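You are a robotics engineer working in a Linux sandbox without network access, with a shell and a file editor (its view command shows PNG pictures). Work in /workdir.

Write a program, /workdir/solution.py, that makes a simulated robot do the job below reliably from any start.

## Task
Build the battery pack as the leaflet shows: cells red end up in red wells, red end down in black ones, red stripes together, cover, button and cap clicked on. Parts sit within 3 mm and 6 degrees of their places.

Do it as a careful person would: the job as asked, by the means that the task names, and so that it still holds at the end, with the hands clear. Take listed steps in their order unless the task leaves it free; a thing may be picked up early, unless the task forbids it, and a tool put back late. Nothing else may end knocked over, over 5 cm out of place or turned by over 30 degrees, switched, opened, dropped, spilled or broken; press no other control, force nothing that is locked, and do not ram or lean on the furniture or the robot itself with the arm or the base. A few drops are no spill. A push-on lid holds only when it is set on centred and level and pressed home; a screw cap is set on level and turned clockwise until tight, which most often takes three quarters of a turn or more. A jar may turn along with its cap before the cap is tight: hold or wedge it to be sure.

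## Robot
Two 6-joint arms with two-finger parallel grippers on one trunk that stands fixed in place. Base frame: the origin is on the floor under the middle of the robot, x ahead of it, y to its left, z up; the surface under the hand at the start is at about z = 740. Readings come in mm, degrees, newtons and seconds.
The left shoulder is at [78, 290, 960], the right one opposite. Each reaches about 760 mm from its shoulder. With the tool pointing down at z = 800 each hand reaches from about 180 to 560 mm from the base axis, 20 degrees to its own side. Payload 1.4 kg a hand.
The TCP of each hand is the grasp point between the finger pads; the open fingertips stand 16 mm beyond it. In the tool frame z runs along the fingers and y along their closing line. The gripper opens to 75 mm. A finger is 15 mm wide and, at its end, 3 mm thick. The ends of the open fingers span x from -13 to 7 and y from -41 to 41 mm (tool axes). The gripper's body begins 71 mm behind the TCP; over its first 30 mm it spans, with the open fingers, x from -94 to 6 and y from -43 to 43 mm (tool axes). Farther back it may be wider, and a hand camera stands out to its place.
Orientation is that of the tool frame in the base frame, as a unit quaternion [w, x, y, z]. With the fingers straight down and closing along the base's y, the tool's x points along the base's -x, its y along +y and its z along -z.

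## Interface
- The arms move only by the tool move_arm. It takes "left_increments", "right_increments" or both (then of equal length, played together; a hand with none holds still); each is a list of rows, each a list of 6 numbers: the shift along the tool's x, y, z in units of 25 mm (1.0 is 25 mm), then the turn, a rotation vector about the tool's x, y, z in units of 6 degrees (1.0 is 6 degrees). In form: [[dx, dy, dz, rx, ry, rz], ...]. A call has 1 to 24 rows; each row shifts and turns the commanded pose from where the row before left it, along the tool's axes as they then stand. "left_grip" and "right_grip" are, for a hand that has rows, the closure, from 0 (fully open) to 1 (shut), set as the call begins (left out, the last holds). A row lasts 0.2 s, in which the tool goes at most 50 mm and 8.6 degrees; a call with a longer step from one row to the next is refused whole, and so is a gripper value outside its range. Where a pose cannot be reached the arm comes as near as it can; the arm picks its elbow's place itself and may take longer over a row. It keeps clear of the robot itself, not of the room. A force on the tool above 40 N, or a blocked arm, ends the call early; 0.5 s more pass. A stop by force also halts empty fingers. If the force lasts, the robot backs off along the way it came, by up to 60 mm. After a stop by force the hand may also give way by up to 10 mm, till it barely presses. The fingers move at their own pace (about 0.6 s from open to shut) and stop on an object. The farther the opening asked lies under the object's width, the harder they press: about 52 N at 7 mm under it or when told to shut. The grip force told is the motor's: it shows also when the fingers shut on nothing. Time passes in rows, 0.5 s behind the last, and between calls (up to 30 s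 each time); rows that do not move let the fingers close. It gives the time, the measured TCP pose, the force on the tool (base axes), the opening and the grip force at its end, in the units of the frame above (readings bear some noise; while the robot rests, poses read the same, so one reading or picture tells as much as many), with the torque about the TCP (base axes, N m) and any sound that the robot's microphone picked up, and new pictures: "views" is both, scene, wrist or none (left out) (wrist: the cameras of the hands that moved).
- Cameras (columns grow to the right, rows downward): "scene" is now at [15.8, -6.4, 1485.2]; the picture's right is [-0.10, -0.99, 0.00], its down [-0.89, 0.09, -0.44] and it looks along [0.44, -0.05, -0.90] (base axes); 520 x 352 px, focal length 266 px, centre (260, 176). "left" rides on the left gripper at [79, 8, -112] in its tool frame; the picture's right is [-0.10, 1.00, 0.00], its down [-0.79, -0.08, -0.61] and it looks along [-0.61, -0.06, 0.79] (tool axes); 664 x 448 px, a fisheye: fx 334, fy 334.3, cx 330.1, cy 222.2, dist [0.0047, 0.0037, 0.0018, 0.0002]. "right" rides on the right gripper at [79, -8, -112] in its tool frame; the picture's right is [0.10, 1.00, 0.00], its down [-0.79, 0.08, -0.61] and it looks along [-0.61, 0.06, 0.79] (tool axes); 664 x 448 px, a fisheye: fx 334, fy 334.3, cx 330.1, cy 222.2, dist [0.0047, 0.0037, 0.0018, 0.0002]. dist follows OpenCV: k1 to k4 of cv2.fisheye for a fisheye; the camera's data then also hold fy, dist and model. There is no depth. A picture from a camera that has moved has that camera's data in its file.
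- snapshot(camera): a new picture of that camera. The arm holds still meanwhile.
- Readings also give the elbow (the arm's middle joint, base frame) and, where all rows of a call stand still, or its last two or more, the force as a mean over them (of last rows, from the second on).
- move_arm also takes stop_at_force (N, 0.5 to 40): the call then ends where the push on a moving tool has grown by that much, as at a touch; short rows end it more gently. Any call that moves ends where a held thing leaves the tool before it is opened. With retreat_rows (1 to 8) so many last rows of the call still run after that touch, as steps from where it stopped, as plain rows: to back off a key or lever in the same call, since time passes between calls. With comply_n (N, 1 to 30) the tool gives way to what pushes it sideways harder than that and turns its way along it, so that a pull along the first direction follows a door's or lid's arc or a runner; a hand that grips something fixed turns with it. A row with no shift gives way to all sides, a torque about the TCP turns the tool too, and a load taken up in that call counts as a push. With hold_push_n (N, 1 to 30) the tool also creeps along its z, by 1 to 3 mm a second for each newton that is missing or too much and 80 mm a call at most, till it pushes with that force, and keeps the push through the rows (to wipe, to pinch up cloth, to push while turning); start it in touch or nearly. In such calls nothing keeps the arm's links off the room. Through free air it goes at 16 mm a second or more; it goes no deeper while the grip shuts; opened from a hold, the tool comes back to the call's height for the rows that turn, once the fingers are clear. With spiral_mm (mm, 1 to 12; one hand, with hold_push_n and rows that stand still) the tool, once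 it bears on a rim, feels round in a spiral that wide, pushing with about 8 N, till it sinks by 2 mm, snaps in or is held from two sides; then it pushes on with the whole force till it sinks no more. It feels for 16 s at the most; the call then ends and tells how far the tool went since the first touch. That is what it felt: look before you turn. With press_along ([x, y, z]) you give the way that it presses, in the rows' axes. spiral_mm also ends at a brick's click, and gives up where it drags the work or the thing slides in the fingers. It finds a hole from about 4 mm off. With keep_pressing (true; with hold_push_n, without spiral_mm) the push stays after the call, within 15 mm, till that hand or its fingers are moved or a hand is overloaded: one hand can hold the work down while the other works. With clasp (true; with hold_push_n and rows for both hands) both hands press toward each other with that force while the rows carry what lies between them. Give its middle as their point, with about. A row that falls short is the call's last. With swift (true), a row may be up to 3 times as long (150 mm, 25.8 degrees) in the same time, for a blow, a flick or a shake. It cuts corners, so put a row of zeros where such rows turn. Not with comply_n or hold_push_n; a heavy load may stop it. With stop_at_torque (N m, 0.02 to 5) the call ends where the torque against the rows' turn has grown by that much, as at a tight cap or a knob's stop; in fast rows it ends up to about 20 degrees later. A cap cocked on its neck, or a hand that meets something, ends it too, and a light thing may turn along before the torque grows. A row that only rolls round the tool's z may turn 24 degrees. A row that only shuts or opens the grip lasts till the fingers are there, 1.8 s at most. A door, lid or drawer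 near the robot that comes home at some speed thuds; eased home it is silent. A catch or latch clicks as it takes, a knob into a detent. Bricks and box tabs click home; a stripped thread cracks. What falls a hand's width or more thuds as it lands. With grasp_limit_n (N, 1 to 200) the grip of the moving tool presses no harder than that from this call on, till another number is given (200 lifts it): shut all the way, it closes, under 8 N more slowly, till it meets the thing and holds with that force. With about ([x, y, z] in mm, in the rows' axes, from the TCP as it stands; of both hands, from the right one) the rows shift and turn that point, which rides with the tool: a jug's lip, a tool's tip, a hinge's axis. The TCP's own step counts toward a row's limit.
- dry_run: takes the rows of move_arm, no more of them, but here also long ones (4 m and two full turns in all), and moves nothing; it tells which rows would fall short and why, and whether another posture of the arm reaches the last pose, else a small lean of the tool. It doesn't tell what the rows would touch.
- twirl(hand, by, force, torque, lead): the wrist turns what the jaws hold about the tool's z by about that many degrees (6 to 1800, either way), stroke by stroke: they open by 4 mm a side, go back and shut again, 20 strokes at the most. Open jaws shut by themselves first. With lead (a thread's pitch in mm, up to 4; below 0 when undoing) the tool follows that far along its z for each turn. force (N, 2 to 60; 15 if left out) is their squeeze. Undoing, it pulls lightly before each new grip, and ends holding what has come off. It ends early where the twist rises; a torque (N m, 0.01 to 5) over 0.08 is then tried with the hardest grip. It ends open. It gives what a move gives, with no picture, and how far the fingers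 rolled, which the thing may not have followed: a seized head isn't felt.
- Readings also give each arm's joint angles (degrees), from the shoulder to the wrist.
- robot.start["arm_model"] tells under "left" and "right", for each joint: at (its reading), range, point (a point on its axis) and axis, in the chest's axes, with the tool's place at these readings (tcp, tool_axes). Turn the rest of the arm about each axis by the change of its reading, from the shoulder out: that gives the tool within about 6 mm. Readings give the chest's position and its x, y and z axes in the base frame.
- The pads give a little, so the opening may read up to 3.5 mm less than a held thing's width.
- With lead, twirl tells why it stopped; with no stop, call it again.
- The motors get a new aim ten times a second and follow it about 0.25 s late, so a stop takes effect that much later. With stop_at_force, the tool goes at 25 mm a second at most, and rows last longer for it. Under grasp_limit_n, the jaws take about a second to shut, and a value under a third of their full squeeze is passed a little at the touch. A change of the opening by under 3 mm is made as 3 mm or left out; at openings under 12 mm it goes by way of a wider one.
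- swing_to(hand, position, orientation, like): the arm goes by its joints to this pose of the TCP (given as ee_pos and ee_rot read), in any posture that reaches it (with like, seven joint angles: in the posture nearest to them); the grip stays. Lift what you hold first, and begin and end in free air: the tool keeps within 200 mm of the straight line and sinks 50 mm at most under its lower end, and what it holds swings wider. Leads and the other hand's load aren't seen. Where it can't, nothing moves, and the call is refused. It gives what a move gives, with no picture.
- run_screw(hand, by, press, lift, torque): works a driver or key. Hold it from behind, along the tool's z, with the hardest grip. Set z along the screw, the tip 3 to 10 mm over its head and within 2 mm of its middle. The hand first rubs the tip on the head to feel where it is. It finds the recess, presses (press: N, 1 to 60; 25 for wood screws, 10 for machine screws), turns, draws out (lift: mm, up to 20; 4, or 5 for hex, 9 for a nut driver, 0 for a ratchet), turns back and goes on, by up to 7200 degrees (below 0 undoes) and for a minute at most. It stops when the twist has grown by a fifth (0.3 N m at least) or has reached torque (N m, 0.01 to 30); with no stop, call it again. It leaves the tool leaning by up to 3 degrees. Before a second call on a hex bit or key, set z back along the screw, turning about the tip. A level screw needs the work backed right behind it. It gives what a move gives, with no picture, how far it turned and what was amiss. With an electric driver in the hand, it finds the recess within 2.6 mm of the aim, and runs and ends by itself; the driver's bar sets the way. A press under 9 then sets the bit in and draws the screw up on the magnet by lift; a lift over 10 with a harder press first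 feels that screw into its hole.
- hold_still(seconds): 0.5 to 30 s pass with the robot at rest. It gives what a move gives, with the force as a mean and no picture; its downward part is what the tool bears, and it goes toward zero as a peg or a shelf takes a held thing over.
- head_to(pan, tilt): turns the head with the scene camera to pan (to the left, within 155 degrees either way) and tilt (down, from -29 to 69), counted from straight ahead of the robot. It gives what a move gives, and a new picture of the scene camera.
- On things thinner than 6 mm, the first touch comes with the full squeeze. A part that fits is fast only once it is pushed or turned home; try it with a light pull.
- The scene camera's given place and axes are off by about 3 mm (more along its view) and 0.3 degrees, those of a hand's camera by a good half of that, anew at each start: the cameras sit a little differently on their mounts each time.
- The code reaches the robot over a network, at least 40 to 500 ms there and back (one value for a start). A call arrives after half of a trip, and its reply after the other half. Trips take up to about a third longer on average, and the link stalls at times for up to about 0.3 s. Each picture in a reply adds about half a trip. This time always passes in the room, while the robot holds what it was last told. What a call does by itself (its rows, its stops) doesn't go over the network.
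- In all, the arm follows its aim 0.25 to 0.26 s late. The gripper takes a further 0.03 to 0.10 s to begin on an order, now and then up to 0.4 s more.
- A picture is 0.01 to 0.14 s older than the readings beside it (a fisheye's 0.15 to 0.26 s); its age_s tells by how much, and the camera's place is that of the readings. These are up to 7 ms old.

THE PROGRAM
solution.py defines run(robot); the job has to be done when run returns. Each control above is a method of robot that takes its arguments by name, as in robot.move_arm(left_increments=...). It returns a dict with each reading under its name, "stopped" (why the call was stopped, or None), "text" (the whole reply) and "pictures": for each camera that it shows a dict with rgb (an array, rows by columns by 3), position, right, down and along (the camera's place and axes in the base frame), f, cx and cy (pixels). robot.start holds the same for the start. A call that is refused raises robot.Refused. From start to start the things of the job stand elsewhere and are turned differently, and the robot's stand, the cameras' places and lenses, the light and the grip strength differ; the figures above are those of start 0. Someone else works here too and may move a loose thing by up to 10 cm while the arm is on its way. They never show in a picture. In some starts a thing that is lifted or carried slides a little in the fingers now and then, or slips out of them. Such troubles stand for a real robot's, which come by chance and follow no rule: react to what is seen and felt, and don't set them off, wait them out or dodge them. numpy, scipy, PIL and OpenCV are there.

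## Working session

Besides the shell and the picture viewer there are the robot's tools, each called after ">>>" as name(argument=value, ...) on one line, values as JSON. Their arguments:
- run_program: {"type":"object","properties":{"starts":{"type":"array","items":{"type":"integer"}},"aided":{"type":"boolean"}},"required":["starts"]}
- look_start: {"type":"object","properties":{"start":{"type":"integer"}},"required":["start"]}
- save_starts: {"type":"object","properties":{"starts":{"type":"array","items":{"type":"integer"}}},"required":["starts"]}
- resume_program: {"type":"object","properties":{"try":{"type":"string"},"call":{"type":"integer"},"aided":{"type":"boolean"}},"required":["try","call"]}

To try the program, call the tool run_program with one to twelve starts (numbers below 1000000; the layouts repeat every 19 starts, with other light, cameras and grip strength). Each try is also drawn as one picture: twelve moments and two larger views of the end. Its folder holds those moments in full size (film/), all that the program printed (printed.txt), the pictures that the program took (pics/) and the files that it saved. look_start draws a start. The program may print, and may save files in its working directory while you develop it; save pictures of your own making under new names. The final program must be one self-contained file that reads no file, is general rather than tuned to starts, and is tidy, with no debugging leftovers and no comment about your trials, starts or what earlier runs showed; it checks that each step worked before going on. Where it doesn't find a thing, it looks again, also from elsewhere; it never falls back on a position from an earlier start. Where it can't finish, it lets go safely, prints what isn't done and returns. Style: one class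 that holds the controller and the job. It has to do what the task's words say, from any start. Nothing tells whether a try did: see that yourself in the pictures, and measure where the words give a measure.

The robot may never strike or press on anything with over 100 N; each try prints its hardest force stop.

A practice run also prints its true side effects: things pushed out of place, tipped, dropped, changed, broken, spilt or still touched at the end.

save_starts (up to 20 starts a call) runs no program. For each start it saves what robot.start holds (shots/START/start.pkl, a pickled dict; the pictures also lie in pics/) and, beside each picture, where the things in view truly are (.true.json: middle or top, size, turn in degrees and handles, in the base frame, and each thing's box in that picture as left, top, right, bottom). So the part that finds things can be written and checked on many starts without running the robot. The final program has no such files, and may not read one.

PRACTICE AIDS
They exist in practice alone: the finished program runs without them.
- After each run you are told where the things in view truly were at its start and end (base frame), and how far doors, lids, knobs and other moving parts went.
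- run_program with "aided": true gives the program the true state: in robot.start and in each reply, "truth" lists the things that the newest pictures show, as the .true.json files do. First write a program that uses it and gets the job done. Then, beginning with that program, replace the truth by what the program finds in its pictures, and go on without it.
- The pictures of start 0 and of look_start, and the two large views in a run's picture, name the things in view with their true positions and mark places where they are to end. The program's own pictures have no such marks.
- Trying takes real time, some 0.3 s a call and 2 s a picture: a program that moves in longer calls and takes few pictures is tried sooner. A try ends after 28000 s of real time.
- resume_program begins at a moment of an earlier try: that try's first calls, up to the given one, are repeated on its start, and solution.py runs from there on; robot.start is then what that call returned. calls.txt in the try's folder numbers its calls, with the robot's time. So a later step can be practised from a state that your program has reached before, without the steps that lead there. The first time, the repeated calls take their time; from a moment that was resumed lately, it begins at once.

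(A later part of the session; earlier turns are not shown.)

```bash
cd /workdir; cat src/f_find.py src/g_paths.py
```

```text
# ---------------------------------------------------------------- finding things

def find_bench(view, board_z):
    """The bench's frame, which lies in the nest, from a picture of the head camera."""
    pixel = 4.0
    xs, ys = np.arange(-50, 950, pixel), np.arange(-850, 850, pixel)
    plane = np.stack([*np.meshgrid(xs, ys, indexing="ij"), np.full((len(xs), len(ys)), board_z)], -1)

    def detail(image):
        image = np.log(image.astype(np.float32) + 20)
        return np.tanh(4 * (cv2.GaussianBlur(image, (0, 0), 1) - cv2.GaussianBlur(image, (0, 0), 6)))

    seen = detail(sample(smoothed(view, 0.6), project(view, plane)))
    around = np.stack([*np.meshgrid(np.arange(-260, 261, pixel), np.arange(-460, 461, pixel), indexing="ij")], -1)
    rays = unit(np.c_[around.reshape(-1, 2), np.full(around[..., 0].size, -3000.0)])
    fits = []
    for yaw in range(-105, -74, 5):
        things = [thing(shape, turn("z", yaw)) for shape in (GROUND, BENCH, TRAY)]
        drawn = detail(cast(things, 3000 * UP, rays).colour.reshape(*around.shape[:2], 3))
        _, score, _, (column, row) = cv2.minMaxLoc(cv2.matchTemplate(seen, drawn, cv2.TM_CCOEFF_NORMED))
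        fits.append((score, shift(xs[row] + 260, ys[column] + 460, board_z) @ turn("z", yaw)))
    T = max(fits, key=lambda fit: fit[0])[1]
    return fit_things([thing(BENCH, T), thing(TRAY, T)], [view], [thing(GROUND, T)], spread(8, 8, 3, 0.01, 0.01, 2), True)


def find_leaflet(view, bench):
    """The leaflet stands on the table behind the board."""
    fits = [fit_things([thing(LEAFLET, bench @ shift(x, 185, -BOARD_HEIGHT + 4) @ turn("z", 90))], [view],
                       [thing(GROUND, bench)], spread(20, 25, 1, 0.5, 0.5, 5), True) for x in range(-120, 121, 60)]
    return max(fits, key=lambda fit: fit.support)


def find_camera(view, marks, others, cov):
    """A camera's pose from things whose poses are known; while the arm is little known, the search starts from many guesses."""
    doubt = np.sqrt(np.trace(cov[3:, 3:]))
    if doubt < 1.5:
        fit = fit_camera(view, marks, others, cov, doubt > 0.6)
        if fit.support > 0.68:
            return fit
        wider = fit_camera(view, marks, others, cov + spread(2, 2, 2, 0.5, 0.5, 0.5), True, (8, 5, 3))
        return wider if wider.support > fit.support + 0.05 else fit
    guess, fits = view.pose, []
    for twist in np.random.default_rng(0).multivariate_normal(np.zeros(6), cov, 40) * (np.arange(40) > 0)[:, None]:
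        fits.append(fit_camera(from_elsewhere(view, moved(guess, twist)), marks, others, cov, True, (8, 5, 3)))
        if len(fits) > 2 and max(fit.support for fit in fits) > 0.75:
            break
    return max(fits, key=lambda fit: fit.support)


def balance(view, things):
    """Sets a view's gain so that the board, or else the table, shows its usual colour."""
    height, width = view.rgb.shape[:2]
    pixels = np.stack(np.meshgrid(np.arange(8, width, 16), np.arange(8, height, 16)), -1).reshape(-1, 2)
    pixels = pixels[in_picture(view, pixels)]
    hit = cast([*things, *view.blockers], view.pose[:3, 3], rays_through(view, pixels))
    for colour in (BOARD, TABLE):
        on_it = pixels[(abs(hit.colour - colour) < 1).all(1) & (hit.depth < 900)]
        if len(on_it) > 25:
            seen = np.percentile(view.rgb[on_it[:, 1], on_it[:, 0]], 60, axis=0)
            view.gain = (np.array(colour) / np.maximum(seen, 10)).astype(np.float32)
            return


# ---------------------------------------------------------------- finding loose parts

UNLIKE = 5.0  # the most that a pixel can differ from a tone
TABLE_TOP = np.stack(np.meshgrid(np.arange(-530, 641, 5), np.arange(-230, 251, 5)), -1)  # in the bench's frame


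def tone(rgb):
    """A colour as two hues and a brightness, each in units of its usual scatter."""
    r, g, b = np.moveaxis(np.log(np.asarray(rgb, np.float32) + 12), -1, 0)
    return np.stack([(r - g) / 0.1, (g - b) / 0.15, g / 0.45], -1)


def mismatch(seen, expected, shiny=False):
    """How unlike two tones are, with allowance for glare."""
    change, to_white = seen - expected, tone((255, 255, 250)) - expected
    glare = np.clip((change * to_white).sum(-1) / (to_white ** 2).sum(-1), 0, np.where(shiny, np.float32(1), np.float32(0.3)))
    return np.minimum(0.5 * ((change - glare[..., None] * to_white) ** 2).sum(-1) + 2.5 * glare, UNLIKE)


def level_at(bench, points):
    """The height of the board or the table under points."""
    on_board = (abs(apply(inv(bench), points)[..., :2] - BOARD_MIDDLE) < np.divide(BOARD_SIZE, 2)).all(-1)
    return bench[2, 3] - BOARD_HEIGHT * ~on_board


def settled(poses, size, bench):
    """Level boxes of this size, let down onto the board, the table, or the board's edge."""
    local = apply(inv(bench), poses[:, :3, 3])[:, :2] - BOARD_MIDDLE
    beyond = (local - local.clip(-np.divide(BOARD_SIZE, 2), np.divide(BOARD_SIZE, 2))) @ bench[:3, :2].T
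    half = abs(np.einsum("ni,nij->nj", unit(beyond), poses[:, :3, :3])) @ size / 2
    slope = np.where(length(beyond) < half, np.minimum(BOARD_HEIGHT / (length(beyond) + half + 1e-6), 0.6), 0)
    drop = level_at(bench, poses[:, :3, 3]) + half * slope + size[2] / 2 - poses[:, 2, 3]
    return moved(poses, np.c_[drop[:, None] * UP, np.cross(UP, unit(beyond)) * np.degrees(np.arcsin(slope))[:, None]])


def unexplained(view, known):
    """A half-size picture: its tones, how ill the known things explain them, and how far off those things are."""
    seen = tone(smoothed(view, 0.8)[::2, ::2])
    pixels = np.stack(np.meshgrid(np.arange(0, view.rgb.shape[1], 4), np.arange(0, view.rgb.shape[0], 4)), -1)
    things = [*known, *view.blockers]
    hit = cast(things, view.pose[:3, 3], rays_through(view, pixels.reshape(-1, 2)))
    motley = np.array([t.model in (LEAFLET, SURROUNDINGS, STAND, PALM) for t in things] + [True])[hit.thing]
    maps = np.c_[tone(hit.colour), hit.shiny, motley, hit.depth.clip(0, 3000)].reshape(*pixels.shape[:2], 6)
    maps = np.pad(maps.repeat(2, 0).repeat(2, 1), ((2, 2), (2, 2), (0, 0)), "edge").astype(np.float32)
    height, width = seen.shape[:2]
    near = [maps[i:i + height, j:j + width] for i, j in ((2, 2), (1, 1), (1, 4), (4, 1), (4, 4))]
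    misfit = np.min([np.minimum(mismatch(seen, m[..., :3], m[..., 3] > 0), UNLIKE - 4.2 * m[..., 4]) for m in near], 0)
    misfit = np.minimum(misfit, mismatch(seen, tone(TEAL)) + 1)
    depth = np.where(in_picture(view, np.indices((height, width)).transpose(1, 2, 0)[..., ::-1] * 2), near[0][..., 5], 0)
    return Record(view=view, image=np.dstack([seen, misfit]).astype(np.float32), depth=depth.astype(np.float32))


def read_off(evidence, points):
    """The tone and the misfit at points, given in two axes, and whether each point is in sight."""
    pixels = project(evidence.view, points) / 2
    values = sample(evidence.image, pixels)
    return values[..., :3], values[..., 3], length(points - evidence.view.pose[:3, 3]) < sample(evidence.depth, pixels) + 7


def skin(shape, rest):
    """Points all over a part that rests this way round, with their outward directions and tones."""
    low, high = apply(rest, shape.corners).min(0), apply(rest, shape.corners).max(0)
    rest, size = pose(-(low + high) / 2) @ rest, high - low
    filled = Record(**{**vars(shape), "solids": [Record(**{**vars(s), "holes": ()}) for s in shape.solids]})
    step, columns = np.sqrt((size[0] * size[1] + 2 * size[2] * size[:2].sum()) / 150), []
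    for normal in np.vstack([np.eye(3), -np.eye(3)[:2]]):
        counts = np.where(normal == 0, np.ceil(size / step), 1).astype(int)
        grid = (np.indices(counts).reshape(3, -1).T + 0.5) / counts * size - size / 2
        rays = unit(grid - 3000 * normal)
        outer, inner = (cast([thing(m, rest)], 3000 * normal, rays) for m in (filled, shape))
        k = np.flatnonzero(inner.thing == 0)
        area = np.prod((size / counts)[normal == 0])
        columns.append((3000 * normal + rays[k] * outer.depth[k, None], np.tile(area * normal, (len(k), 1)),
                        tone(inner.colour[k]), inner.shiny[k]))
    points, normals, tones, shiny = (np.concatenate(c) for c in zip(*columns))
    alike, share, main = mismatch(tones[:, None], tones) < 0.7, length(normals) * (0.4 + (normals[:, 2] > 0)), []
    share /= share.sum()
    while (alike @ share).max() > 0.15:
        main.append((alike @ share).argmax())
        share[alike[main[-1]]] = 0
    return Record(rest=rest, size=size, points=points, normals=normals, tones=tones, shiny=shiny, main=main)


def colour_gain(surface, poses, evidences):
    """By how much a part at each of the poses would explain the pictures better, and the area of it in sight."""
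    points, gain, area = apply(poses, surface.points), 0, 0
    for evidence in evidences:
        seen, misfit, in_sight = read_off(evidence, points)
        toward = unit(apply(inv(poses), evidence.view.pose[:3, 3]))
        weight = np.maximum(toward @ surface.normals.T, 0) * in_sight / len(evidences)
        gain += (weight * np.clip(misfit - mismatch(seen, surface.tones, surface.shiny), -3, 3)).sum(1)
        area += weight.sum(1)
    return gain, area


def likely_spots(surfaces, evidences, bench, count):
    """Where on the table top the pictures show a part's colours."""
    floor = apply(bench, np.dstack([TABLE_TOP, np.zeros(TABLE_TOP.shape[:2])]))
    floor[..., 2], best = level_at(bench, floor), -np.inf
    for surface in surfaces[::2]:
        total, weight = 0, 0.3
        for evidence in evidences:
            points = floor + UP * (surface.size[2] / 2 + surface.points[:, 2].mean())
            seen, misfit, in_sight = read_off(evidence, points)
            share = in_sight * (300 / length(points - evidence.view.pose[:3, 3])).clip(0, 1) ** 4
            fit = np.min([mismatch(seen, surface.tones[k], surface.shiny[k]) for k in surface.main], 0)
            total, weight = total + share * np.clip(misfit - fit, -2, 3), weight + share
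        best = np.maximum(best, cv2.GaussianBlur(total / weight, (0, 0), surface.size[:2].min() / 20))
    spots = []
    while len(spots) < count and best.max() > 0.25:
        spots.append(floor[np.unravel_index(best.argmax(), best.shape)])
        best[length((floor - spots[-1])[..., :2]) < max(17, 0.55 * surfaces[0].size[:2].max())] = 0
    return spots


def colour_pose(surface, spot, evidences, bench, count=120):
    """The pose near a spot at which a part's colours best explain the pictures: first at rest, then free."""
    rng, reach = np.random.default_rng(0), 0.2 * surface.size[:2].max()
    best = pose(spot) @ turn("z", np.arange(0, 360, 15))
    for shrink, free in ((1, 0), (0.7, 0), (0.5, 0), (0.3, 0), (0.3, 1), (0.2, 0.7), (0.13, 0.45), (0.08, 0.3), (0.05, 0.2)):
        twists = rng.standard_normal((count, 6)) * [reach * shrink, reach * shrink, 4 * free, 9 * free, 9 * free, 20 * shrink]
        poses = moved(best[np.arange(count) % len(best)], twists)
        poses[::4] = poses[::4] @ turn("z", 90 * rng.integers(1, 4, count // 4))
        if not free:
            poses = settled(pose(poses[:, :3, 3]) @ turn("z", heading(poses[:, :3, 0])), surface.size, bench)
        poses = np.vstack([poses, best[:3]]) if shrink < 1 else poses
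        gain, area = colour_gain(surface, poses, evidences)
        order = np.argsort(-gain * (0.97 + 0.03 * (poses[:, 2, 2] > 0.9999)))[:int(3 + 12 * shrink)]
        best = poses[order]
    return Record(pose=best[0] @ surface.rest, gain=gain[order[0]], area=area[order[0]])


def nearest_evidence(evidences, point, count=5):
    """The pictures that show a point from nearest by."""
    around = point + np.array([[(0, 0, 0), (15, 0, 0), (-15, 0, 0), (0, 15, 0), (0, -15, 0)]])
    showing = [e for e in evidences if read_off(e, around)[2].mean() > 0.5]
    return sorted(showing, key=lambda e: length(e.view.pose[:3, 3] - point))[:count]


def overlap(a, b):
    """Whether two things would have to share room."""
    return any(distance_to(apply(s.pose, 0.7 * s.model.points[::3] + 0.3 * s.model.middle), [t], 5).min() < -1
               or length(apply(s.pose, s.model.middle) - apply(t.pose, t.model.middle)) < 12 for s, t in ((a, b), (b, a)))


def resting_pose(shape, T, views, known, bench):
    """A loose part's pose by its edges. It lies level on the board or the table unless they clearly say otherwise."""
    free = fit_things([thing(shape, T)], views, known, spread(3, 3, 3, 5, 5, 5), True, (4, 3))
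    middle, axes = apply(free.pose, shape.middle), np.vstack([free.pose[:3, :3].T, -free.pose[:3, :3].T])
    top = axes[axes[:, 2].argmax()]
    T = moved(free.pose @ pose(shape.middle), np.r_[0, 0, 0, unit(np.cross(top, UP)) * angle_between(top, UP)]) @ pose(-shape.middle)
    T[2, 3] += level_at(bench, middle) - apply(T, shape.corners)[:, 2].min()
    level = fit_things([thing(shape, T)], views, known, spread(2, 2, 0.4, 0.1, 0.1, 4), True, (4, 3))
    return level if level.support > free.support - 0.04 and angle_between(top, UP) < 8 or level.support > free.support else free


def find_parts(wanted, views, known, bench):
    """Looks for parts all over the table top. wanted lists one model for each part."""
    evidences, guesses, found = [unexplained(view, known) for view in views], [], []
    for shape in {id(shape): shape for shape in wanted}.values():
        surfaces = [skin(shape, rest) for rest in shape.rests]
        for spot in likely_spots(surfaces, evidences, bench, sum(w is shape for w in wanted) + 4):
            near = nearest_evidence(evidences, spot + UP * shape.high[2] * 0.7)
            guesses += [Record(shape=shape, views=[e.view for e in near], **vars(colour_pose(surface, spot, near, bench)))
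                        for surface in surfaces if near]
    for guess in sorted(guesses, key=lambda guess: -guess.gain):
        part = thing(guess.shape, guess.pose)
        missing = sum(w is guess.shape for w in wanted) - sum(t.model is guess.shape for t in found)
        if missing and guess.gain > 0.4 * guess.area and not any(overlap(part, t) for t in found):
            fit = max((resting_pose(guess.shape, guess.pose @ T, guess.views[:4], known + found, bench)
                       for T in guess.shape.lookalikes), key=lambda fit: fit.support)
            if fit.support > 0.56:
                found.append(thing(guess.shape, fit.pose))
    return found


# ---------------------------------------------------------------- room to move

def finger_cloud():
    """Balls (x, y, z, radius) that cover the finger at +y when the jaws are shut."""
    sections, balls = np.array(FINGER_SECTIONS), []
    for z in (16, 12, 8, 3, -3, -11, -20, -30, -40, -50, -62):
        front, back, thick = (np.interp(-z, -sections[:, 0], sections[:, k]) for k in (1, 2, 3))
        gap = 4 + (16 - z) / 10
        balls += [(x, y, z, (16 - z) / 30) for x in np.linspace(back, front, int((front - back) / gap) + 2)
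                  for y in np.linspace(0, thick, int(thick / 12) + 2)]
    return np.array(balls)


FINGER_CLOUD = finger_cloud()
PALM_CLOUD = np.array([(x, y, z, 12) for x in np.linspace(-85, -2, 7) for y in np.linspace(-45, 45, 7) for z in (-73, -92)]
                      + [(x, 0, -140, 18) for x in range(0, 81, 16)]
                      + [(86, y, -121, 32) for y in (-8, 8)]
                      + [(-44, 0, -125, 42), (-44, 0, -170, 48), (-44, 0, -230, 70)], float)


def hand_cloud(opening):
    one = FINGER_CLOUD + (0, opening / 2, 0, 0)
    return np.vstack([one, one * (1, -1, 1, 1), PALM_CLOUD])


OUTLINE = ConvexHull(hand_cloud(40)[:, :3] + np.outer(hand_cloud(40)[:, 3], (0, 0, 1))).vertices


def part_cloud(shape, T):
    """Points on a part's edges, for a part that lies at T in the tool frame."""
    points = shape.points[~shape.hollow]
    points = points[np.unique(np.round(points / 7), axis=0, return_index=True)[1]]
    return np.c_[apply(T, points), np.zeros(len(points))]


def distance_to(points, things, most):
    """How far points are from the nearest of the things, up to a limit; hollows count as filled."""
    gap, low, high = np.full(len(points), float(most)), points.min(0), points.max(0)
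    for t in things:
        middle = apply(t.pose, t.model.middle)
        if length(middle - middle.clip(low, high)) > t.model.radius + most:
            continue
        local = apply(inv(t.pose), points)
        near = np.flatnonzero(((local > t.model.low - most) & (local < t.model.high + most)).all(1))
        for solid in t.model.solids if len(near) else ():
            if not solid.painted:
                gap[near] = np.minimum(gap[near], (local[near] @ solid.normals.T - solid.offsets).max(1))
    return gap


def clearance(tools, cloud, things, most=40):
    """The room that is left round a cloud of balls, for each of the tool poses."""
    points, gap = apply(tools, cloud[:, :3]), np.empty(np.shape(tools)[:-2] + (len(cloud),))
    for group in (cloud[:, 3] <= 12, cloud[:, 3] > 12):
        if group.any():
            some = points[..., group, :]
            gap[..., group] = distance_to(some.reshape(-1, 3), things, most + cloud[group, 3].max()).reshape(some.shape[:-1])
    return np.minimum((gap - cloud[:, 3]).min(-1), most)


def travelled(tools):
    """The way covered along tool poses; a turn counts as the way of the hand's far corners."""
    twist = twist_between(tools[:-1], tools[1:])
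    return np.r_[0, np.cumsum(np.maximum(length(twist[:, :3]), 5.0 * length(twist[:, 3:])) + 1e-6)]


def resampled(values, at, places):
    return np.stack([np.interp(places, at, column) for column in values.T], -1)


def raised(hand, calibration, q, height):
    """Joint angles along a lift by this height, drawn in toward the shoulder where the reach ends."""
    T, way = true_tool(hand, calibration, q), [q]
    inward = unit((np.multiply(SHOULDER, (1, SIDE[hand], 1)) - T[:3, 3]) * (1, 1, 0))
    for up in np.linspace(0, height, int(np.ceil(height / 15)) + 1)[1:]:
        options = readings_for(hand, calibration, pose(up * UP + np.outer(np.arange(0, 160, 4), inward)) @ T)
        fine = np.flatnonzero(range_left(options) > min(2, range_left(q)) - 0.01)
        way += [options[fine[0]]] if len(fine) else []
    return way


def find_path(hand, calibration, start, goal, cloud, things, margin=20):
    """Joint angles from start to goal, up, over and down again, as low as leaves room; with the room left."""
    ends = true_tool(hand, calibration, np.array([start, goal]))
    lows, at_ends = apply(ends, cloud[:, :3])[..., 2].min(1), clearance(ends, cloud, things)
    levels = [lows.min()] + [z for z in lows.min() + np.arange(20, 260, 25)]
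    best = None
    for level in levels:
        first, last = (raised(hand, calibration, q, max(0, level - low)) for q, low in zip((start, goal), lows))
        corners = np.array(first[:-1] + list(np.linspace(first[-1], last[-1], 12)) + last[-2::-1])
        way = travelled(true_tool(hand, calibration, corners))
        places = np.linspace(0, way[-1], int(way[-1] / 9) + 3)
        path = resampled(corners, way, places)
        room = clearance(true_tool(hand, calibration, path), cloud, things)
        wanted = np.minimum(margin, np.minimum(at_ends[0] - 1.5 + 0.2 * np.maximum(places - 70, 0),
                                               at_ends[1] - 1.5 + 0.2 * np.maximum(way[-1] - places - 70, 0)))
        found = Record(joints=path, way=places, room=room, lack=(wanted - room).max())
        best = found if best is None or found.lack < best.lack - 1 else best
        if found.lack <= 0:
            break
    return best


def paced(path, fastest=40.0):
    """One set of joint angles for each row: slow at the ends and where room is scarce."""
    step = np.clip(1.2 * path.room, 9, fastest)
    step[[0, -1]] = 7
    step = np.sqrt((step ** 2 + 22 * abs(path.way[:, None] - path.way)).min(1))
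    rows = np.r_[0, np.cumsum(np.diff(path.way) * 2 / (step[1:] + step[:-1]))]
    return resampled(path.joints, rows, np.linspace(0, rows[-1], int(np.ceil(rows[-1])) + 1)[1:])


def viewpoints(hand, mount, point, distance):
    """Tool poses from which the hand's camera sees a point clear of the fingers, with their awkwardness."""
    yaw, lean = (a.ravel() for a in np.meshgrid(np.arange(-100, 101, 20), np.arange(-20, 51, 10)))
    outward = heading(point - np.multiply(SHOULDER, (1, SIDE[hand], 1)))
    seen_at = mount[:3, 3] + distance * np.array([-np.sin(np.radians(16)), 0, np.cos(np.radians(16))])
    tools = pose(point) @ turn("z", outward / 2 + yaw) @ turn("y", -lean) @ POINTING_DOWN @ pose(-seen_at)
    return tools, (yaw / 40) ** 2 + ((lean + 5) / 20) ** 2
```

```bash
cd /workdir; cat src/h_plan.py
```

```text
# ---------------------------------------------------------------- ways to hold the parts

TIP = FINGER_SECTIONS[0][0]
LEANS = range(-45, 46, 15)
BACK_OFF = 50  # the fingers come and go in a straight line from this far back
THIN, SKEWS = 3, np.array([0, 16, -16, 32, -32])  # the jaws may meet a thin wall askew: it turns as they shut


def grip(T, width, cost, gap):
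    """A grasp; held is the tool's pose in the part. A part that rests with `up` on top is met at another pose, and rocks."""
    return Record(held=T, met=T, rocked=T, up=np.zeros(3), width=width, opening=min(width + gap, 75), cost=cost)


def pinches(site, width, bite, leans=LEANS, cost=0.0, gap=14):
    """Grasps that close along the site's y and come down its z, or lean; the tips end `bite` below the site."""
    grasps = []
    for lean in leans:
        beyond = (bite - 6 * abs(np.sin(np.radians(lean)))) / np.cos(np.radians(lean)) if abs(lean) < 40 else bite - 2.5
        grasps += [grip(site @ turn("y", lean) @ POINTING_DOWN @ turn("z", flip) @ shift(z=beyond - TIP),
                        width, cost + (lean / 30) ** 2, gap) for flip in (0, 180)]
    return grasps


def all_round(middle, long, width, high, bite, cost=1.0):
    """Grasps across the width of a box, at its sides and its corners."""
    grasps = []
    for quarter, (a, b) in enumerate([(long, high), (high, long)] * 2):
        x, z, side = max(a / 2 - bite, 0), max(b / 2 - bite, 0), middle @ turn("y", 90 * quarter)
        grasps += pinches(side @ shift(z=z), width, bite, (-30, 0, 30), cost)
        grasps += pinches(side @ shift(x, 0, z) @ turn("y", 45), width, bite / 1.4, (-10, 0, 10), cost + 1)
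    return grasps


def all_ways(middle, size, bite):
    """Grasps of a box across each of its widths that the jaws can span."""
    axes = ((turn("z", 90), (1, 0, 2)), (np.eye(4), (0, 1, 2)), (turn("x", 90), (0, 2, 1)))
    return [grasp for frame, order in axes if size[order[1]] < 62
            for grasp in all_round(middle @ frame, *np.take(size, order), bite)]


def rocking_pinches(rim, width, bite, leans, heel, cost):
    """Pinches of a level wall at its rim by a hand that slants down to it. As the jaws shut, the part rocks up on its heel."""
    grasps = []
    for slant in (15, 30):
        span = (width + bite * np.sin(np.radians(slant))) / np.cos(np.radians(slant))
        for grasp in pinches(rim @ shift(z=-bite / 2), width, bite / 2, leans, cost + slant / 30, span - width + 11):
            local, grasp.up = inv(rim) @ grasp.held @ shift(3.5), rim[:3, 1]
            grasp.met = rim @ shift(y=-width / 2) @ turn("x", -slant) @ shift(y=span / 2) @ local
            grasp.held = rim @ local @ shift(z=0.1 * slant)
            grasp.rocked = rim @ pose(heel) @ turn("x", -slant) @ inv(rim @ pose(heel)) @ grasp.held
            grasps += [grasp] * int(local[2, 0] < 0.01)
    return grasps


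def lying_cover_grasps():
    """On its side the cover is too wide for the jaws. They take a wall at the open end, or what lies beside the window."""
    grasps = []
    for side in (np.eye(4), turn("z", 180)):
        ends = [(x, 2, 26, 1, *spot) for x in (59, -59) for spot in ((20, -14, 11.7), (30, -5, 15), (45, 5, 18))]
        ends += [(-42.75 * side[0, 0], 34.5, 16, -1, *spot) for spot in ((25, -7, 75.5), (35, -5, 70.5), (45, 0, 68))]
        for x, width, gap, inward, lean, y, z in ends:
            corner = side @ shift(x, y, z) @ turn("x", 90 - inward * lean) @ turn("z", 90 * inward)
            grasps.append(grip(corner @ shift(-FINGER_SECTIONS[0][1], 0, -TIP), width, 1.5, gap))
        grasps += rocking_pinches(side @ shift(-11 * side[0, 0], 21.5, 81), 14, 8, (-30, -15, 0, 15, 30), (0, -50, -81), 1)
        grasps += rocking_pinches(side @ shift(0, 27.5, 0) @ turn("y", 180), 2, 14, (-40, -20, 0, 20, 40), (0, -56, -81), 2)
    return grasps


def describe(part, name, symmetry, grasps, usual=(), odd=(), lookalikes=()):
    """Adds what the finder and the planner know of a part. Its rests are upright, the usual others, and odd ones."""
    part.name, part.grasps, part.turns = name, grasps, turn("z", np.arange(symmetry) * 360 / symmetry)
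    part.rests, part.odd_rests, part.lookalikes = [np.eye(4), *usual], list(odd), [np.eye(4), *lookalikes]
    part.skews = SKEWS[:1 + 4 * any(grasp.width < THIN for grasp in grasps)]


FLIPPED, SIDES, ENDS = turn("x", 180), turn("x", np.array([90, -90])), turn("y", np.array([90, -90]))
describe(CRADLE, "cradle", 2, [g for x in (0, -21.5, 21.5) for g in pinches(shift(x, 0, 19.5), 48, 5, cost=abs(x) / 40)]
         + [g for y in (-10.75, 10.75) for g in pinches(shift(31.5, y, 22) @ turn("z", 90), 49.3, 4, (10, 20, 30), 4, 10.5)
            + pinches(shift(31.5, y, 22) @ turn("z", -90), 49.3, 4, (10, 20, 30), 4, 10.5) if g.held[2, 0] < 0]
         + all_ways(shift(z=12.3), (112, 48, 24.6), 6), odd=(FLIPPED, SIDES[0], ENDS[0]))
describe(CELL, "cell", 24, [g for end in (shift(z=59.5), shift(z=5.5) @ FLIPPED) for g in pinches(end, 18, 5.5, range(0, 31, 15))]
         + [g for end in (shift(z=57), shift(z=8) @ FLIPPED) for g in pinches(end, 18, 4.5, (45, 55))]
         + pinches(shift(z=32.5) @ ENDS[0], 18, 4.5, (-30, -15, 0, 15, 30), 1)
         + pinches(shift(z=32.5) @ SIDES[0], 65, 4.5, (0,), 3), usual=(FLIPPED, SIDES[0]))
describe(CARRIER, "contact carrier", 1, [g for x in (0, 22) for g in pinches(shift(x, 0, 6.5), 47.6, 4, cost=x / 40)]
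         + [g for x, y in PINS for s in (1, -1) for a in range(0, 180, 30)
            for g in pinches(shift(x, s * y, 20.5) @ turn("z", a), 5.2, 5, (-30, 0, 30), 5)]
         + all_round(shift(z=5.3), 112, 47.6, 10.7, 4.5), odd=(FLIPPED, *SIDES, *ENDS))
for bar, bar_name in ((NARROW_BAR, "narrow bus bar"), (WIDE_BAR, "wide bus bar")):
    describe(bar, bar_name, 2, pinches(shift(z=8), 1.2, 4.5), lookalikes=[turn("z", 90)] * (bar is WIDE_BAR))
describe(CIRCUIT, "circuit board", 1, [g for a in (0, 90) for g in pinches(shift(-11, 0, 11.5) @ turn("z", a), 25.3, 5.5)],
         odd=(FLIPPED,))
describe(COVER, "cover", 1, [g for x in (0, -25, 25) for g in pinches(shift(x, 0, 68), 57, 10, cost=abs(x) / 40, gap=18)]
         + all_round(shift(z=40.5), 120, 57, 81, 13) + lying_cover_grasps(), usual=SIDES, odd=(FLIPPED, *ENDS),
         lookalikes=[shift(z=81) @ FLIPPED])
describe(BUTTON, "button", 2, pinches(shift(z=11.5), 23.9, 4) + pinches(shift(z=11.5) @ turn("z", 90), 16.1, 4)
         + all_ways(shift(z=7.7), (16.1, 23.9, 15.5), 4), odd=(SIDES[0],))
describe(CAP, "cap", 4, pinches(shift(z=9), 34, 3.7) + all_ways(shift(z=6.3), (34, 34, 12.7), 4), odd=(SIDES[0],))


def seat(part, base, x=0.0, y=0.0, z=0.0, rise=15.0, drop=0.0, press=None, flipped=False):
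    """A part's place in the pack: what it sits on, how far it must rise to come free, may drop, and where it is pressed."""
    return Record(part=part, base=base, place=shift(x, y, z + 65 * flipped) @ turn("x", 180 * flipped), rise=rise, drop=drop,
                  press=press)


TRAY_SEAT = seat(TRAY, None)
SEATS = [seat(CRADLE, TRAY, z=3.3, rise=11),
         *(seat(CELL, CRADLE, x, y, 6.2, rise=21.7, drop=12.5, flipped=not red) for x, y, red in WELLS),
         seat(CARRIER, CRADLE, z=63, rise=8.2),
         *(seat(bar, CARRIER, x, z=73.7, rise=2.6) for bar, x in ((NARROW_BAR, -43), (WIDE_BAR, -10.75), (WIDE_BAR, 32.25))),
         seat(CIRCUIT, CARRIER, z=87.7, rise=4),
         seat(COVER, TRAY, z=14.2, rise=76, press=(17, 0, 81)),
         seat(BUTTON, COVER, 42.4, z=95.2, rise=5, press=(0, 0, 15.5)),
         seat(CAP, COVER, -11, z=95.2, rise=10, press=(0, 0, 12.7))]


# ---------------------------------------------------------------- choosing hands, grasps and stops

STOP_COST = 7.0
HOVER = 14.0


def free_spots(bench, things, radius, count=12):
    """Well spread places on the board with most room round them."""
    half = np.divide(BOARD_SIZE, 2) - 0.75 * radius - 8
    grid = np.stack(np.meshgrid(np.arange(-half[0], half[0], 12), np.arange(-half[1], half[1], 12)), -1).reshape(-1, 2)
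    points = apply(bench, np.c_[grid + BOARD_MIDDLE, np.zeros(len(grid))])
    others = [t for t in things if t.model not in FLOORS]
    room = distance_to(points + 10 * UP, others, radius + 60) - radius
    room -= np.maximum(0, abs(points[:, 1]) - 250) / 4 + abs(points[:, 0] - 370) / 30
    spots = []
    while len(spots) < count and room.max() > -0.3 * radius - 5:
        spots.append(points[room.argmax()])
        room[length(points - spots[-1]) < 60] = -np.inf
    return spots


def resting_places(shape, spots):
    """The ways to set a part down at some spots, with how unwelcome each is."""
    places, costs = [], []
    for k, rest in enumerate(shape.rests + shape.odd_rests):
        corners = apply(rest, shape.corners)
        low, size = corners.min(0), np.ptp(corners, axis=0)
        upright = abs(rest[2, 2]) > 0.9
        for yaw in range(0, 360 // len(shape.turns) if upright else 360, 20):
            places += [pose(spot) @ turn("z", yaw) @ pose(-low - size * (0.5, 0.5, 0)) @ rest for spot in spots]
            costs += [0.5 * size[2] / size[:2].min() + 2 * (k >= len(shape.rests)) + 6 * (shape is CELL and not upright)] * len(spots)
    return np.reshape(places, (-1, 4, 4)), np.array(costs)


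def posture_cost(hand, calibration, tools, rise):
    """How awkward it is to come to tool poses in a straight line, and to rise from them; infinite out of reach."""
    stages = np.stack([tools, tools @ shift(z=-BACK_OFF), pose(np.multiply.outer(rise, UP)) @ tools])
    q = joints_for(hand, inv(shoulder_error(hand, calibration)) @ stages) - calibration[6:12]
    left = range_left(q).min(0)
    cost = 3 * np.exp(-left / 5) + ((q[0, ..., 4] - 90) / 45) ** 2 + (q[0, ..., 5] / 110) ** 2
    return np.where(left > 3, cost, np.inf)


def crowding_cost(tools, opening, things, least):
    """How near the open hand comes to things on its straight way to tool poses; infinite where it would touch."""
    floor = [t for t in things if t.model in FLOORS]
    stages, cloud = tools[:, None] @ shift(z=-np.array([0, 15, BACK_OFF])), hand_cloud(opening)
    room = clearance(stages, cloud, [t for t in things if t.model not in FLOORS], 14).min(1)
    floor_room = clearance(tools, cloud, floor, 14)
    return np.where((room > least) & (floor_room > 0), 8 * np.exp(-(room - least) / 3) + 2 * np.exp(-floor_room / 2), np.inf)


def askew(tools, skew):
    """Tool poses turned about the upright line through the fingertips."""
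    tips = tools @ shift(z=TIP - 3)
    return moved(tips, np.multiply.outer(skew, np.eye(6)[5])) @ shift(z=3 - TIP)


def stages(grasp, rest, skew=0):
    """The tool's poses at a resting part, with the jaws open and with them shut."""
    rocks = rest[2, :3] @ grasp.up > 0.7
    return askew(rest @ np.array([grasp.met, grasp.rocked] if rocks else [grasp.held] * 2), skew)


def plan_moves(part, goal, things, bench, calibrations, barred=(), sooner=None):
    """The cheapest chain of moves that brings a loose part to its seat, or None.

    Each move names a hand, a grasp and the part's pose as it is taken and as it is let go; between two moves the
    part rests on the board. Costs for each place (0 the start, 1 the seat, then the stops), way round, hand and
    grasp are spread by value iteration, and the room at a place is only checked once a chain uses it. barred lists
    tool poses that have failed. With sooner, the part goes to a stop while only those things are about.
    """
    shape, grasps = part.model, part.model.grasps
    held, met, up, own = (np.array([getattr(g, name) for g in grasps]) for name in ("held", "met", "up", "cost"))
    thin = np.array([g.width < THIN and g.met is g.held for g in grasps])
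    turns, skews = np.tile(shape.turns, (len(shape.skews), 1, 1)), shape.skews.repeat(len(shape.turns))
    around = things + [t for t in sooner or () if t not in things]
    stops, stop_costs = resting_places(shape, free_spots(bench, around, np.hypot(*shape.high[:2])))
    start = part.pose @ turn("z", (shape is CELL) * heading(part.pose[2]))
    places = np.vstack([[start, goal.pose], stops])
    rises = np.r_[25, goal.rise + HOVER, np.full(len(stops), 25)]
    costs = np.full((len(places), len(turns), 2, len(grasps)), np.inf)
    outline = np.array([[apply(T, hand_cloud(g.opening)[OUTLINE, :3]) for g, T in zip(grasps, some)] for some in (held, met)])
    checked = np.zeros((len(places), len(grasps)), bool)

    def tools_at(place, way, grasp):
        rests = places[place] @ turns[way]
        rocks = (rests[:, 2, :3] * up[grasp]).sum(-1) > 0.7
        return askew(rests @ np.where(rocks[:, None, None], met[grasp], held[grasp]), skews[way])

    def weigh(some):
        ups = (places[some, None] @ turns)[..., 2, :]
        lowest = (np.einsum("ptc,kgnc->kptgn", ups[..., :3], outline) - hand_cloud(0)[OUTLINE, 3]).min(-1).max(0) + ups[..., 3:]
        place, way, grasp = np.nonzero((lowest > bench[2, 3] - BOARD_HEIGHT * (some < 2)[:, None, None])
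                                       & ((skews == 0)[:, None] | (some == 0)[:, None, None] & thin))
        tools = tools_at(some[place], way, grasp)
        for h, hand in enumerate(HANDS):
            cost = posture_cost(hand, calibrations[hand], tools, rises[some[place]]) + own[grasp] / 2 + abs(skews[way]) / 8
            for tool in (tool for name, tool in barred if name == hand):
                cost += 6 * (length(twist_between(tools, tool) / [15, 15, 15, 12, 12, 12]) < 1)
            costs[some[place], way, h, grasp] = cost

    def check(place, grasp):
        ways, checked[place, grasp] = np.flatnonzero(np.isfinite(costs[place, :, :, grasp]).any(1)), True
        if len(ways):
            near = around if place > 1 else things if place or sooner is None else sooner
            tools = tools_at(place, ways, grasp)
            opening, least = (grasps[grasp].width + 8, -1) if place == 1 else (grasps[grasp].opening, 1.5)
            poses = tools @ inv(held[grasp]) if place == 0 else places[place]
            room = clearance(poses, part_cloud(shape, np.eye(4)), [t for t in near if t.model not in FLOORS])
            cramped = room < (10 if place > 1 else np.where(skews[ways] == 0, -np.inf, 3))
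            costs[place, ways, :, grasp] += np.where(cramped, np.inf, crowding_cost(tools, opening, near, least))[:, None]

    def cheapest():
        best, to_go, chains = costs.min(1), np.r_[np.inf, 0, np.full(len(stops), np.inf)], []
        for count in range(4):
            holding = best + to_go[:, None, None]
            taking = (best + holding.min(0)).reshape(len(places), -1)
            chains.append((holding.argmin(0), taking.argmin(1), taking[0].min() if count or sooner is None else np.inf))
            to_go = np.r_[np.inf, np.inf, taking[2:].min(1) + STOP_COST + stop_costs]
        count = int(np.argmin([total for _, _, total in chains]))
        place, chain = 0, []
        for target, choice, _ in chains[count::-1]:
            h, grasp = divmod(choice[place], len(grasps))
            chain.append((place, target[h, grasp], h, grasp))
            place = target[h, grasp]
        return chain, chains[count][2]

    weigh(np.arange(2))
    with_stops = False
    while True:
        chain, total = cheapest()
        fresh = {(place, grasp) for *ends, _, grasp in chain for place in ends if not checked[place, grasp]}
        if np.isfinite(total) and fresh:
            for entry in fresh:
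                check(*entry)
        elif total > STOP_COST + 3 and len(stops) and not with_stops:
            with_stops = True
            for some in np.array_split(np.arange(2, len(places)), 1 + costs.size // 30000):
                weigh(some)
        else:
            break
    moves = []
    for first, last, h, grasp in chain if np.isfinite(total) else ():
        taken, left = costs[[first, last], :, h, grasp].argmin(1)
        moves.append(Record(hand=HANDS[h], grasp=grasps[grasp], seats=last == 1, cost=total, skew=skews[taken],
                            taken=places[first] @ turns[taken], left=places[last] @ turns[left]))
    return moves or None
```

```bash
cd /workdir; cat src/k_robot.py src/l_job.py
```

```text
# ---------------------------------------------------------------- the controller

UNMODELLED = spread(0.6, 0.6, 0.6, 0.2, 0.2, 0.2)
PARKED = np.array([-25.0, -22, 122, 78, 90, -25])


class Stuck(Exception):
    """The job cannot go on."""


class PackBuilder:
    def __init__(self, robot):
        self.robot, self.reading = robot, robot.start
        self.arms = {hand: Record(command=self.read_pose(hand), calibration=UNCALIBRATED, sightings=[], nudge=np.eye(4),
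                                  cov=np.diag(CALIBRATION_SIGMA ** 2), held=None, parked=False,
                                  mount=inv(self.read_pose(hand)) @ make_view(robot.start["pictures"][hand]).pose)
                     for hand in HANDS}
        self.bench, self.fixtures, self.furniture, self.pack, self.loose = None, None, [], [], []
        self.views, self.barred = [], []

    # ------------------------------------------------------------ readings

    def read_pose(self, hand):
        w, *vector = self.reading[hand + "_ee_rot"]
        return pose(self.reading[hand + "_ee_pos"], Rotation.from_quat([*vector, w]).as_matrix())

    def joints(self, hand):
        return joints_for(hand, self.read_pose(hand))

    def opening(self, hand):
        return max(0.0, self.reading[hand + "_width"])

    def tool(self, hand):
        """The true pose of the tool."""
        return true_tool(hand, self.arms[hand].calibration, self.joints(hand)) @ self.arms[hand].nudge

    def joints_to(self, hand, tool):
        return readings_for(hand, self.arms[hand].calibration, tool @ inv(self.arms[hand].nudge))

    def things(self, *but):
        return [t for t in self.furniture + self.pack + self.loose if t not in but]

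    def obstacles(self, *but):
        return self.things(*but) + [self.fixtures]

    # ------------------------------------------------------------ moving

    def play(self, commands, opening=None, look=False):
        """Sends joint angles, one set for each row, to one hand or both. Tells whether all rows ran."""
        rows = {}
        for hand, joints in commands.items():
            last, rows[hand] = self.arms[hand].command, []
            for T in tool_at(hand, joints):
                for step in line_between(last, T, 48, 8.3):
                    rows[hand].append((twist_between(np.eye(4), inv(last) @ step) / np.repeat([25, 6], 3), step))
                    last = step
        count = max(map(len, rows.values())) + 2 * look
        for first in range(0, count, 24):
            order = {"views": "wrist" if look and first + 24 >= count else "none"}
            for hand, all_rows in rows.items():
                some = (all_rows + [(np.zeros(6), all_rows[-1][1])] * count)[first:min(first + 24, count)]
                order[hand + "_increments"] = [row.round(6).tolist() for row, _ in some]
                self.arms[hand].command = some[-1][1]
                if opening is not None:
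                    order[hand + "_grip"] = float(np.clip(1 - opening / 75, 0, 1))
            self.reading = self.robot.move_arm(**order)
            if self.reading["stopped"]:
                for hand in commands:
                    self.anchor(hand)
                return False
        return True

    def anchor(self, hand):
        """Makes the arm's present pose its commanded one."""
        self.arms[hand].command = self.read_pose(hand)
        try:
            self.reading = self.robot.swing_to(hand=hand, position=self.reading[hand + "_ee_pos"],
                                               orientation=self.reading[hand + "_ee_rot"],
                                               like=self.reading[hand + "_joint angles"])
        except self.robot.Refused:
            pass

    def follow(self, hand, joints, opening=None, look=False):
        """Leads the joints through the given angles, each ahead of its friction."""
        leads = [np.zeros(6)]
        for change in np.diff(np.vstack([self.joints(hand), joints]), axis=0):
            leads.append(np.clip(leads[-1] + change / 0.08, -1, 1))
        self.arms[hand].parked = False
        return self.play({hand: joints + FRICTION * leads[1:]}, opening, look)

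    def glide(self, hand, *tools, step=8, opening=None, look=False):
        """Moves the tool in straight lines through the given poses."""
        poses = [line_between(a, b, step, step / 2) for a, b in zip((self.tool(hand), *tools), tools)]
        return self.follow(hand, self.joints_to(hand, np.vstack(poses)), opening, look)

    def set_jaws(self, hand, opening):
        self.play({hand: joints_for(hand, self.arms[hand].command)[None]}, opening)

    def cloud(self, hand, opening=None):
        held = self.arms[hand].held
        cloud = hand_cloud(max(self.opening(hand), opening or 0))
        return cloud if held is None else np.vstack([cloud, part_cloud(held.model, held.in_tool)])

    def travel(self, hand, joints, opening=None, look=False):
        """Goes through free air to the given joint angles, with the other arm out of the way."""
        other = HANDS[hand == "left"]
        if not self.arms[other].parked and joints is not PARKED:
            self.park(other)
        for _ in range(3):
            path = find_path(hand, self.arms[hand].calibration, self.joints(hand), joints,
                             self.cloud(hand, opening), self.obstacles())
            if self.follow(hand, paced(path), opening, look):
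                if length(tool_at(hand, joints)[:3, 3] - self.read_pose(hand)[:3, 3]) < 12:
                    return True
                self.anchor(hand)
        return False

    def park(self, hand):
        self.travel(hand, PARKED)
        self.arms[hand].parked = True

    # ------------------------------------------------------------ looking

    def picture(self, hand):
        pictures = self.reading["pictures"]
        return pictures.pop(hand) if hand in pictures else self.robot.snapshot(camera=hand)["pictures"][hand]

    def find_mount(self, hand, picture):
        """The fingers in the picture tell how the camera sits on the hand."""
        arm, (*fingers, palm) = self.arms[hand], hand_things(np.eye(4), self.opening(hand))
        cov = spread(0.9, 0.9, 3, 0.03, 0.03, 0.03, axes=arm.mount)
        fit = fit_camera(make_view(picture, arm.mount), fingers, [palm], cov, reaches=(10, 6, 3))
        arm.mount = fit.pose if fit.support > 0.5 else arm.mount

    def look(self, hand):
        """A picture of the hand's camera. It tells how a part lies in the fingers, and the camera's true pose."""
        arm, q = self.arms[hand], self.joints(hand)
        view = make_view(self.picture(hand), self.tool(hand) @ arm.mount)
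        view.blockers = hand_things(self.tool(hand), self.opening(hand))
        if arm.held:
            self.check_grip(hand, view)
        view = from_elsewhere(view, true_tool(hand, arm.calibration, q) @ arm.mount)
        motion = camera_motion(hand, arm.calibration, q, arm.mount)
        marks = [self.bench, *self.pack]
        fit = find_camera(view, marks, self.things(*marks), motion @ arm.cov @ motion.T + UNMODELLED)
        if fit.support > 0.55 and fit.count > 30:
            weight = np.linalg.inv(np.linalg.inv(fit.information + 1e-6 * np.eye(6)) + UNMODELLED)
            arm.sightings.append(Record(q=q, camera=fit.pose, weight=weight))
            arm.calibration, arm.cov = calibrate(hand, arm.calibration, arm.sightings, arm.mount)
            view = from_elsewhere(view, fit.pose)
        arm.nudge = inv(true_tool(hand, arm.calibration, q)) @ view.pose @ inv(arm.mount)
        balance(view, self.things())
        self.views.append(view)
        return view

    def check_grip(self, hand, view):
        """Measures the held part's pose in the fingers."""
        held, tool = self.arms[hand].held, self.tool(hand)
        part = thing(held.model, tool @ held.in_tool)
        lever = apply(part.pose, part.model.middle) - apply(tool, (0, 0, TIP - 4))
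        fit = None
        for scale in (1, 3):
            cov = spread(1.2 * scale, 0.4, 1.2 * scale, 0.8, 2.5 * scale, 0.8 * scale, axes=tool, lever=lever)
            trial = fit_things([part], [view], self.things(), cov, True, (4, 3, 2))
            fit = trial if fit is None or trial.support > fit.support + 0.04 else fit
            if fit.support > 0.7:
                break
        held.support = fit.support
        if fit.support > 0.45:
            held.in_tool = inv(tool) @ fit.pose
        view.blockers.append(thing(held.model, tool @ held.in_tool))

    def look_at(self, point, distance=300, hands=HANDS, unlike=()):
        """A picture of a point from where a hand gets easily, and not from where the given views were taken."""
        options = []
        for hand in hands:
            tools, cost = viewpoints(hand, self.arms[hand].mount, point, distance)
            q, eyes = self.joints_to(hand, tools), apply(tools, self.arms[hand].mount[:3, 3])
            cost = cost + np.maximum(0, -SIDE[hand] * point[1] / 40) + 2 * self.arms[hand].parked
            for view in unlike:
                cost += 12 * np.exp(-(angle_between(eyes - point, view.pose[:3, 3] - point) / 20) ** 2)
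            options += [(cost[k], hand, tools[k], q[k]) for k in np.flatnonzero(range_left(q) > 4)]
        for _, hand, tool, q in sorted(options, key=lambda option: option[0]):
            if clearance(tool, hand_cloud(0), self.obstacles()) > 25 and self.travel(hand, q, opening=0, look=True):
                return self.look(hand)
        return None

    def find_furniture(self):
        """With both arms aside, the head camera finds the bench and the leaflet."""
        for hand in HANDS:
            self.find_mount(hand, self.reading["pictures"].pop(hand))
        self.play({hand: np.linspace(self.joints(hand), PARKED, 9)[1:] for hand in HANDS})
        for pan, tilt in ((0, 62), (15, 55), (-15, 55), (0, 68), (0, 45)):
            self.reading = self.robot.head_to(pan=pan, tilt=tilt)
            view = make_view(self.reading["pictures"]["scene"])
            fit = find_bench(view, 740 + BOARD_HEIGHT)
            if fit.support > 0.6:
                break
        else:
            raise Stuck("the bench is not to be seen")
        for arm in self.arms.values():
            arm.parked = True
        self.bench, self.fixtures = thing(BENCH, fit.pose), thing(FIXTURES, fit.pose)
        self.pack = [thing(TRAY, fit.pose, seat=TRAY_SEAT)]
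        self.furniture = [self.bench, thing(LEAFLET, find_leaflet(view, fit.pose).pose),
                          *(thing(shape, fit.pose) for shape in (GROUND, STAND, SURROUNDINGS))]

    def survey(self):
        """Pictures of the whole bench, each half by the hand on its side."""
        for hand in HANDS:
            for x, y in ((70, -70), (110, -170), (280, -170), (430, -130), (380, 50), (230, 60), (60, 60)):
                self.look_at(apply(self.bench.pose, (-SIDE[hand] * x, y, 0)), hands=[hand])



    def missing(self):
        """The models of the parts whose whereabouts are not known."""
        wanted = [seat.part for seat in SEATS]
        for t in self.pack[1:] + self.loose + [arm.held for arm in self.arms.values() if arm.held]:
            wanted.remove(t.model)
        return wanted

    def search(self, views):
        """Looks in the views for the missing parts, the large ones first."""
        for group in ((COVER, CIRCUIT), (COVER, CIRCUIT, CRADLE, CELL), None, None):
            wanted = [shape for shape in self.missing() if group is None or shape in group]
            self.loose += find_parts(wanted, views, self.things(), self.bench.pose) if wanted else []

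    def search_near(self, point):
        views = []
        while self.missing() and len(views) < 4:
            view = self.look_at(point * (1, 1, 0) + UP * self.bench.pose[2, 3], unlike=views)
            if view is None:
                break
            views.append(view)
            if len(views) > 1:
                self.search(views)

    def search_everywhere(self):
        first = len(self.views)
        self.survey()
        self.search(self.views[first:])

    # ------------------------------------------------------------ taking and setting down

    def refit(self, part, view, cov):
        """Measures a part's pose anew. Tells whether the picture shows it there."""
        fit = fit_things([part], [view], self.things(part), cov, True, (4, 3, 2))
        if fit.support > 0.5:
            part.pose = fit.pose
        return fit.support > 0.5

    def take(self, part, move):
        """Grasps a loose part and lifts it. Tells whether it is in the fingers."""
        hand, grasp, part.pose = move.hand, move.grasp, move.taken
        met, _ = stages(grasp, part.pose, move.skew)
        self.barred.append((hand, met))
        if not self.travel(hand, self.joints_to(hand, met @ shift(z=-BACK_OFF)), grasp.opening, look=True):
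            return False
        if not self.refit(part, self.look(hand), spread(1.5, 1.5, 0.5, 0.7, 0.7, 2)):
            self.loose.remove(part)
            self.search_near(part.pose[:3, 3])
            return False
        met, shut = stages(grasp, part.pose, move.skew)
        self.glide(hand, met @ shift(z=-20), step=12, look=True)
        self.refit(part, self.look(hand), spread(0.7, 0.7, 0.3, 0.3, 0.3, 1))
        met, shut = stages(grasp, part.pose, move.skew)
        self.glide(hand, met, step=6)
        held = Record(model=part.model, in_tool=inv(grasp.held), grasp=grasp, support=1.0)
        self.set_jaws(hand, 0)
        if not -4.5 < self.opening(hand) - grasp.width < 2.5:
            self.set_jaws(hand, grasp.opening)
            self.glide(hand, met @ shift(z=-BACK_OFF), step=12)
            return False
        self.loose.remove(part)
        self.arms[hand].held = held
        self.glide(hand, shut, shift(z=25) @ shut, look=True)
        self.look(hand)
        self.barred.pop()
        return True

    def let_go(self, hand, opening):
        """Eases off, opens the jaws and backs away. Returns the part as it was left."""
        held, self.arms[hand].held = self.arms[hand].held, None
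        part = thing(held.model, self.tool(hand) @ held.in_tool)
        self.play({hand: self.joints(hand)[None]})
        self.set_jaws(hand, opening)
        return part

    def set_down(self, move):
        hand, grasp, held = move.hand, move.grasp, self.arms[move.hand].held
        met, shut = stages(grasp, move.left)
        rest = shut @ inv(grasp.held)
        self.travel(hand, self.joints_to(hand, shift(z=22) @ rest @ inv(held.in_tool)), look=True)
        self.look(hand)
        self.glide(hand, shift(z=-2) @ rest @ inv(held.in_tool), step=5)
        part = self.let_go(hand, grasp.opening)
        met = self.tool(hand) @ inv(shut) @ met
        self.glide(hand, met, met @ shift(z=-BACK_OFF), step=10, look=True)
        part.pose = move.left
        if self.refit(part, self.look(hand), spread(3, 3, 0.5, 1, 1, 4)):
            self.loose.append(part)
        else:
            self.search_near(part.pose[:3, 3])

    # ------------------------------------------------------------ building

    def place_of(self, seat, view=None):
        """Where a seat is now; with a view, after a new measurement of what it sits on."""
        base = next(t for t in self.pack if t.model is seat.base)
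        if view:
            before = base.pose
            self.refit(base, view, spread(0.7, 0.7, 0.25, 0.2, 0.2, 0.5))
            for t in self.pack:
                t.pose = t.pose if t is base else base.pose @ inv(before) @ t.pose
        return base.pose @ inv(base.seat.place) @ seat.place

    def insert(self, seat, move):
        hand, held = move.hand, self.arms[move.hand].held
        way_round = inv(shift(z=seat.drop) @ self.place_of(seat)) @ move.left

        def aim(height, view=None):
            return shift(z=height) @ self.place_of(seat, view) @ way_round @ inv(held.in_tool)

        self.travel(hand, self.joints_to(hand, aim(seat.rise + HOVER)), look=True)
        view = self.look(hand)
        self.glide(hand, aim(seat.rise + 4, view), step=4, look=True)
        view = self.look(hand)
        self.glide(hand, aim(seat.rise + 1, view), aim(seat.drop - 4), step=3, look=True)
        view = self.look(hand)
        part = self.let_go(hand, held.grasp.width + 8)
        self.glide(hand, self.tool(hand) @ shift(z=-BACK_OFF), step=10, look=True)
        part.pose, part.seat = self.place_of(seat) @ way_round, seat
        self.refit(part, self.look(hand), spread(1, 1, 3, 2, 2, 2))
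        self.pack.append(part)
        return True

    def plan(self, seat):
        """The part that is easiest to bring to a seat, with its moves."""
        goal = Record(pose=shift(z=seat.drop) @ self.place_of(seat), rise=seat.rise - seat.drop)
        parts = [t for t in self.loose if t.model is seat.part]
        alike = [t for t in parts if t.pose[2, 2] * goal.pose[2, 2] > 0.5]
        calibrations = {hand: arm.calibration for hand, arm in self.arms.items()}
        plans = [(part, plan_moves(part, goal, self.obstacles(part), self.bench.pose, calibrations, self.barred))
                 for part in alike or parts]
        return min((plan for plan in plans if plan[1]), key=lambda plan: plan[1][0].cost, default=(None, None))

    def install(self, seat):
        for _ in range(8):
            part, moves = self.plan(seat)
            if part is None:
                self.search_everywhere()
            elif self.take(part, moves[0]):
                if not moves[0].seats:
                    self.set_down(moves[0])
                elif self.insert(seat, moves[0]):
                    return
        raise Stuck(f"the {seat.part.name} could not be put in its place")

    def build(self):
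        self.find_furniture()
        self.search_everywhere()
        for seat in SEATS:
            self.install(seat)
        for hand in HANDS:
            self.park(hand)


def run(robot):
    PackBuilder(robot).build()
```

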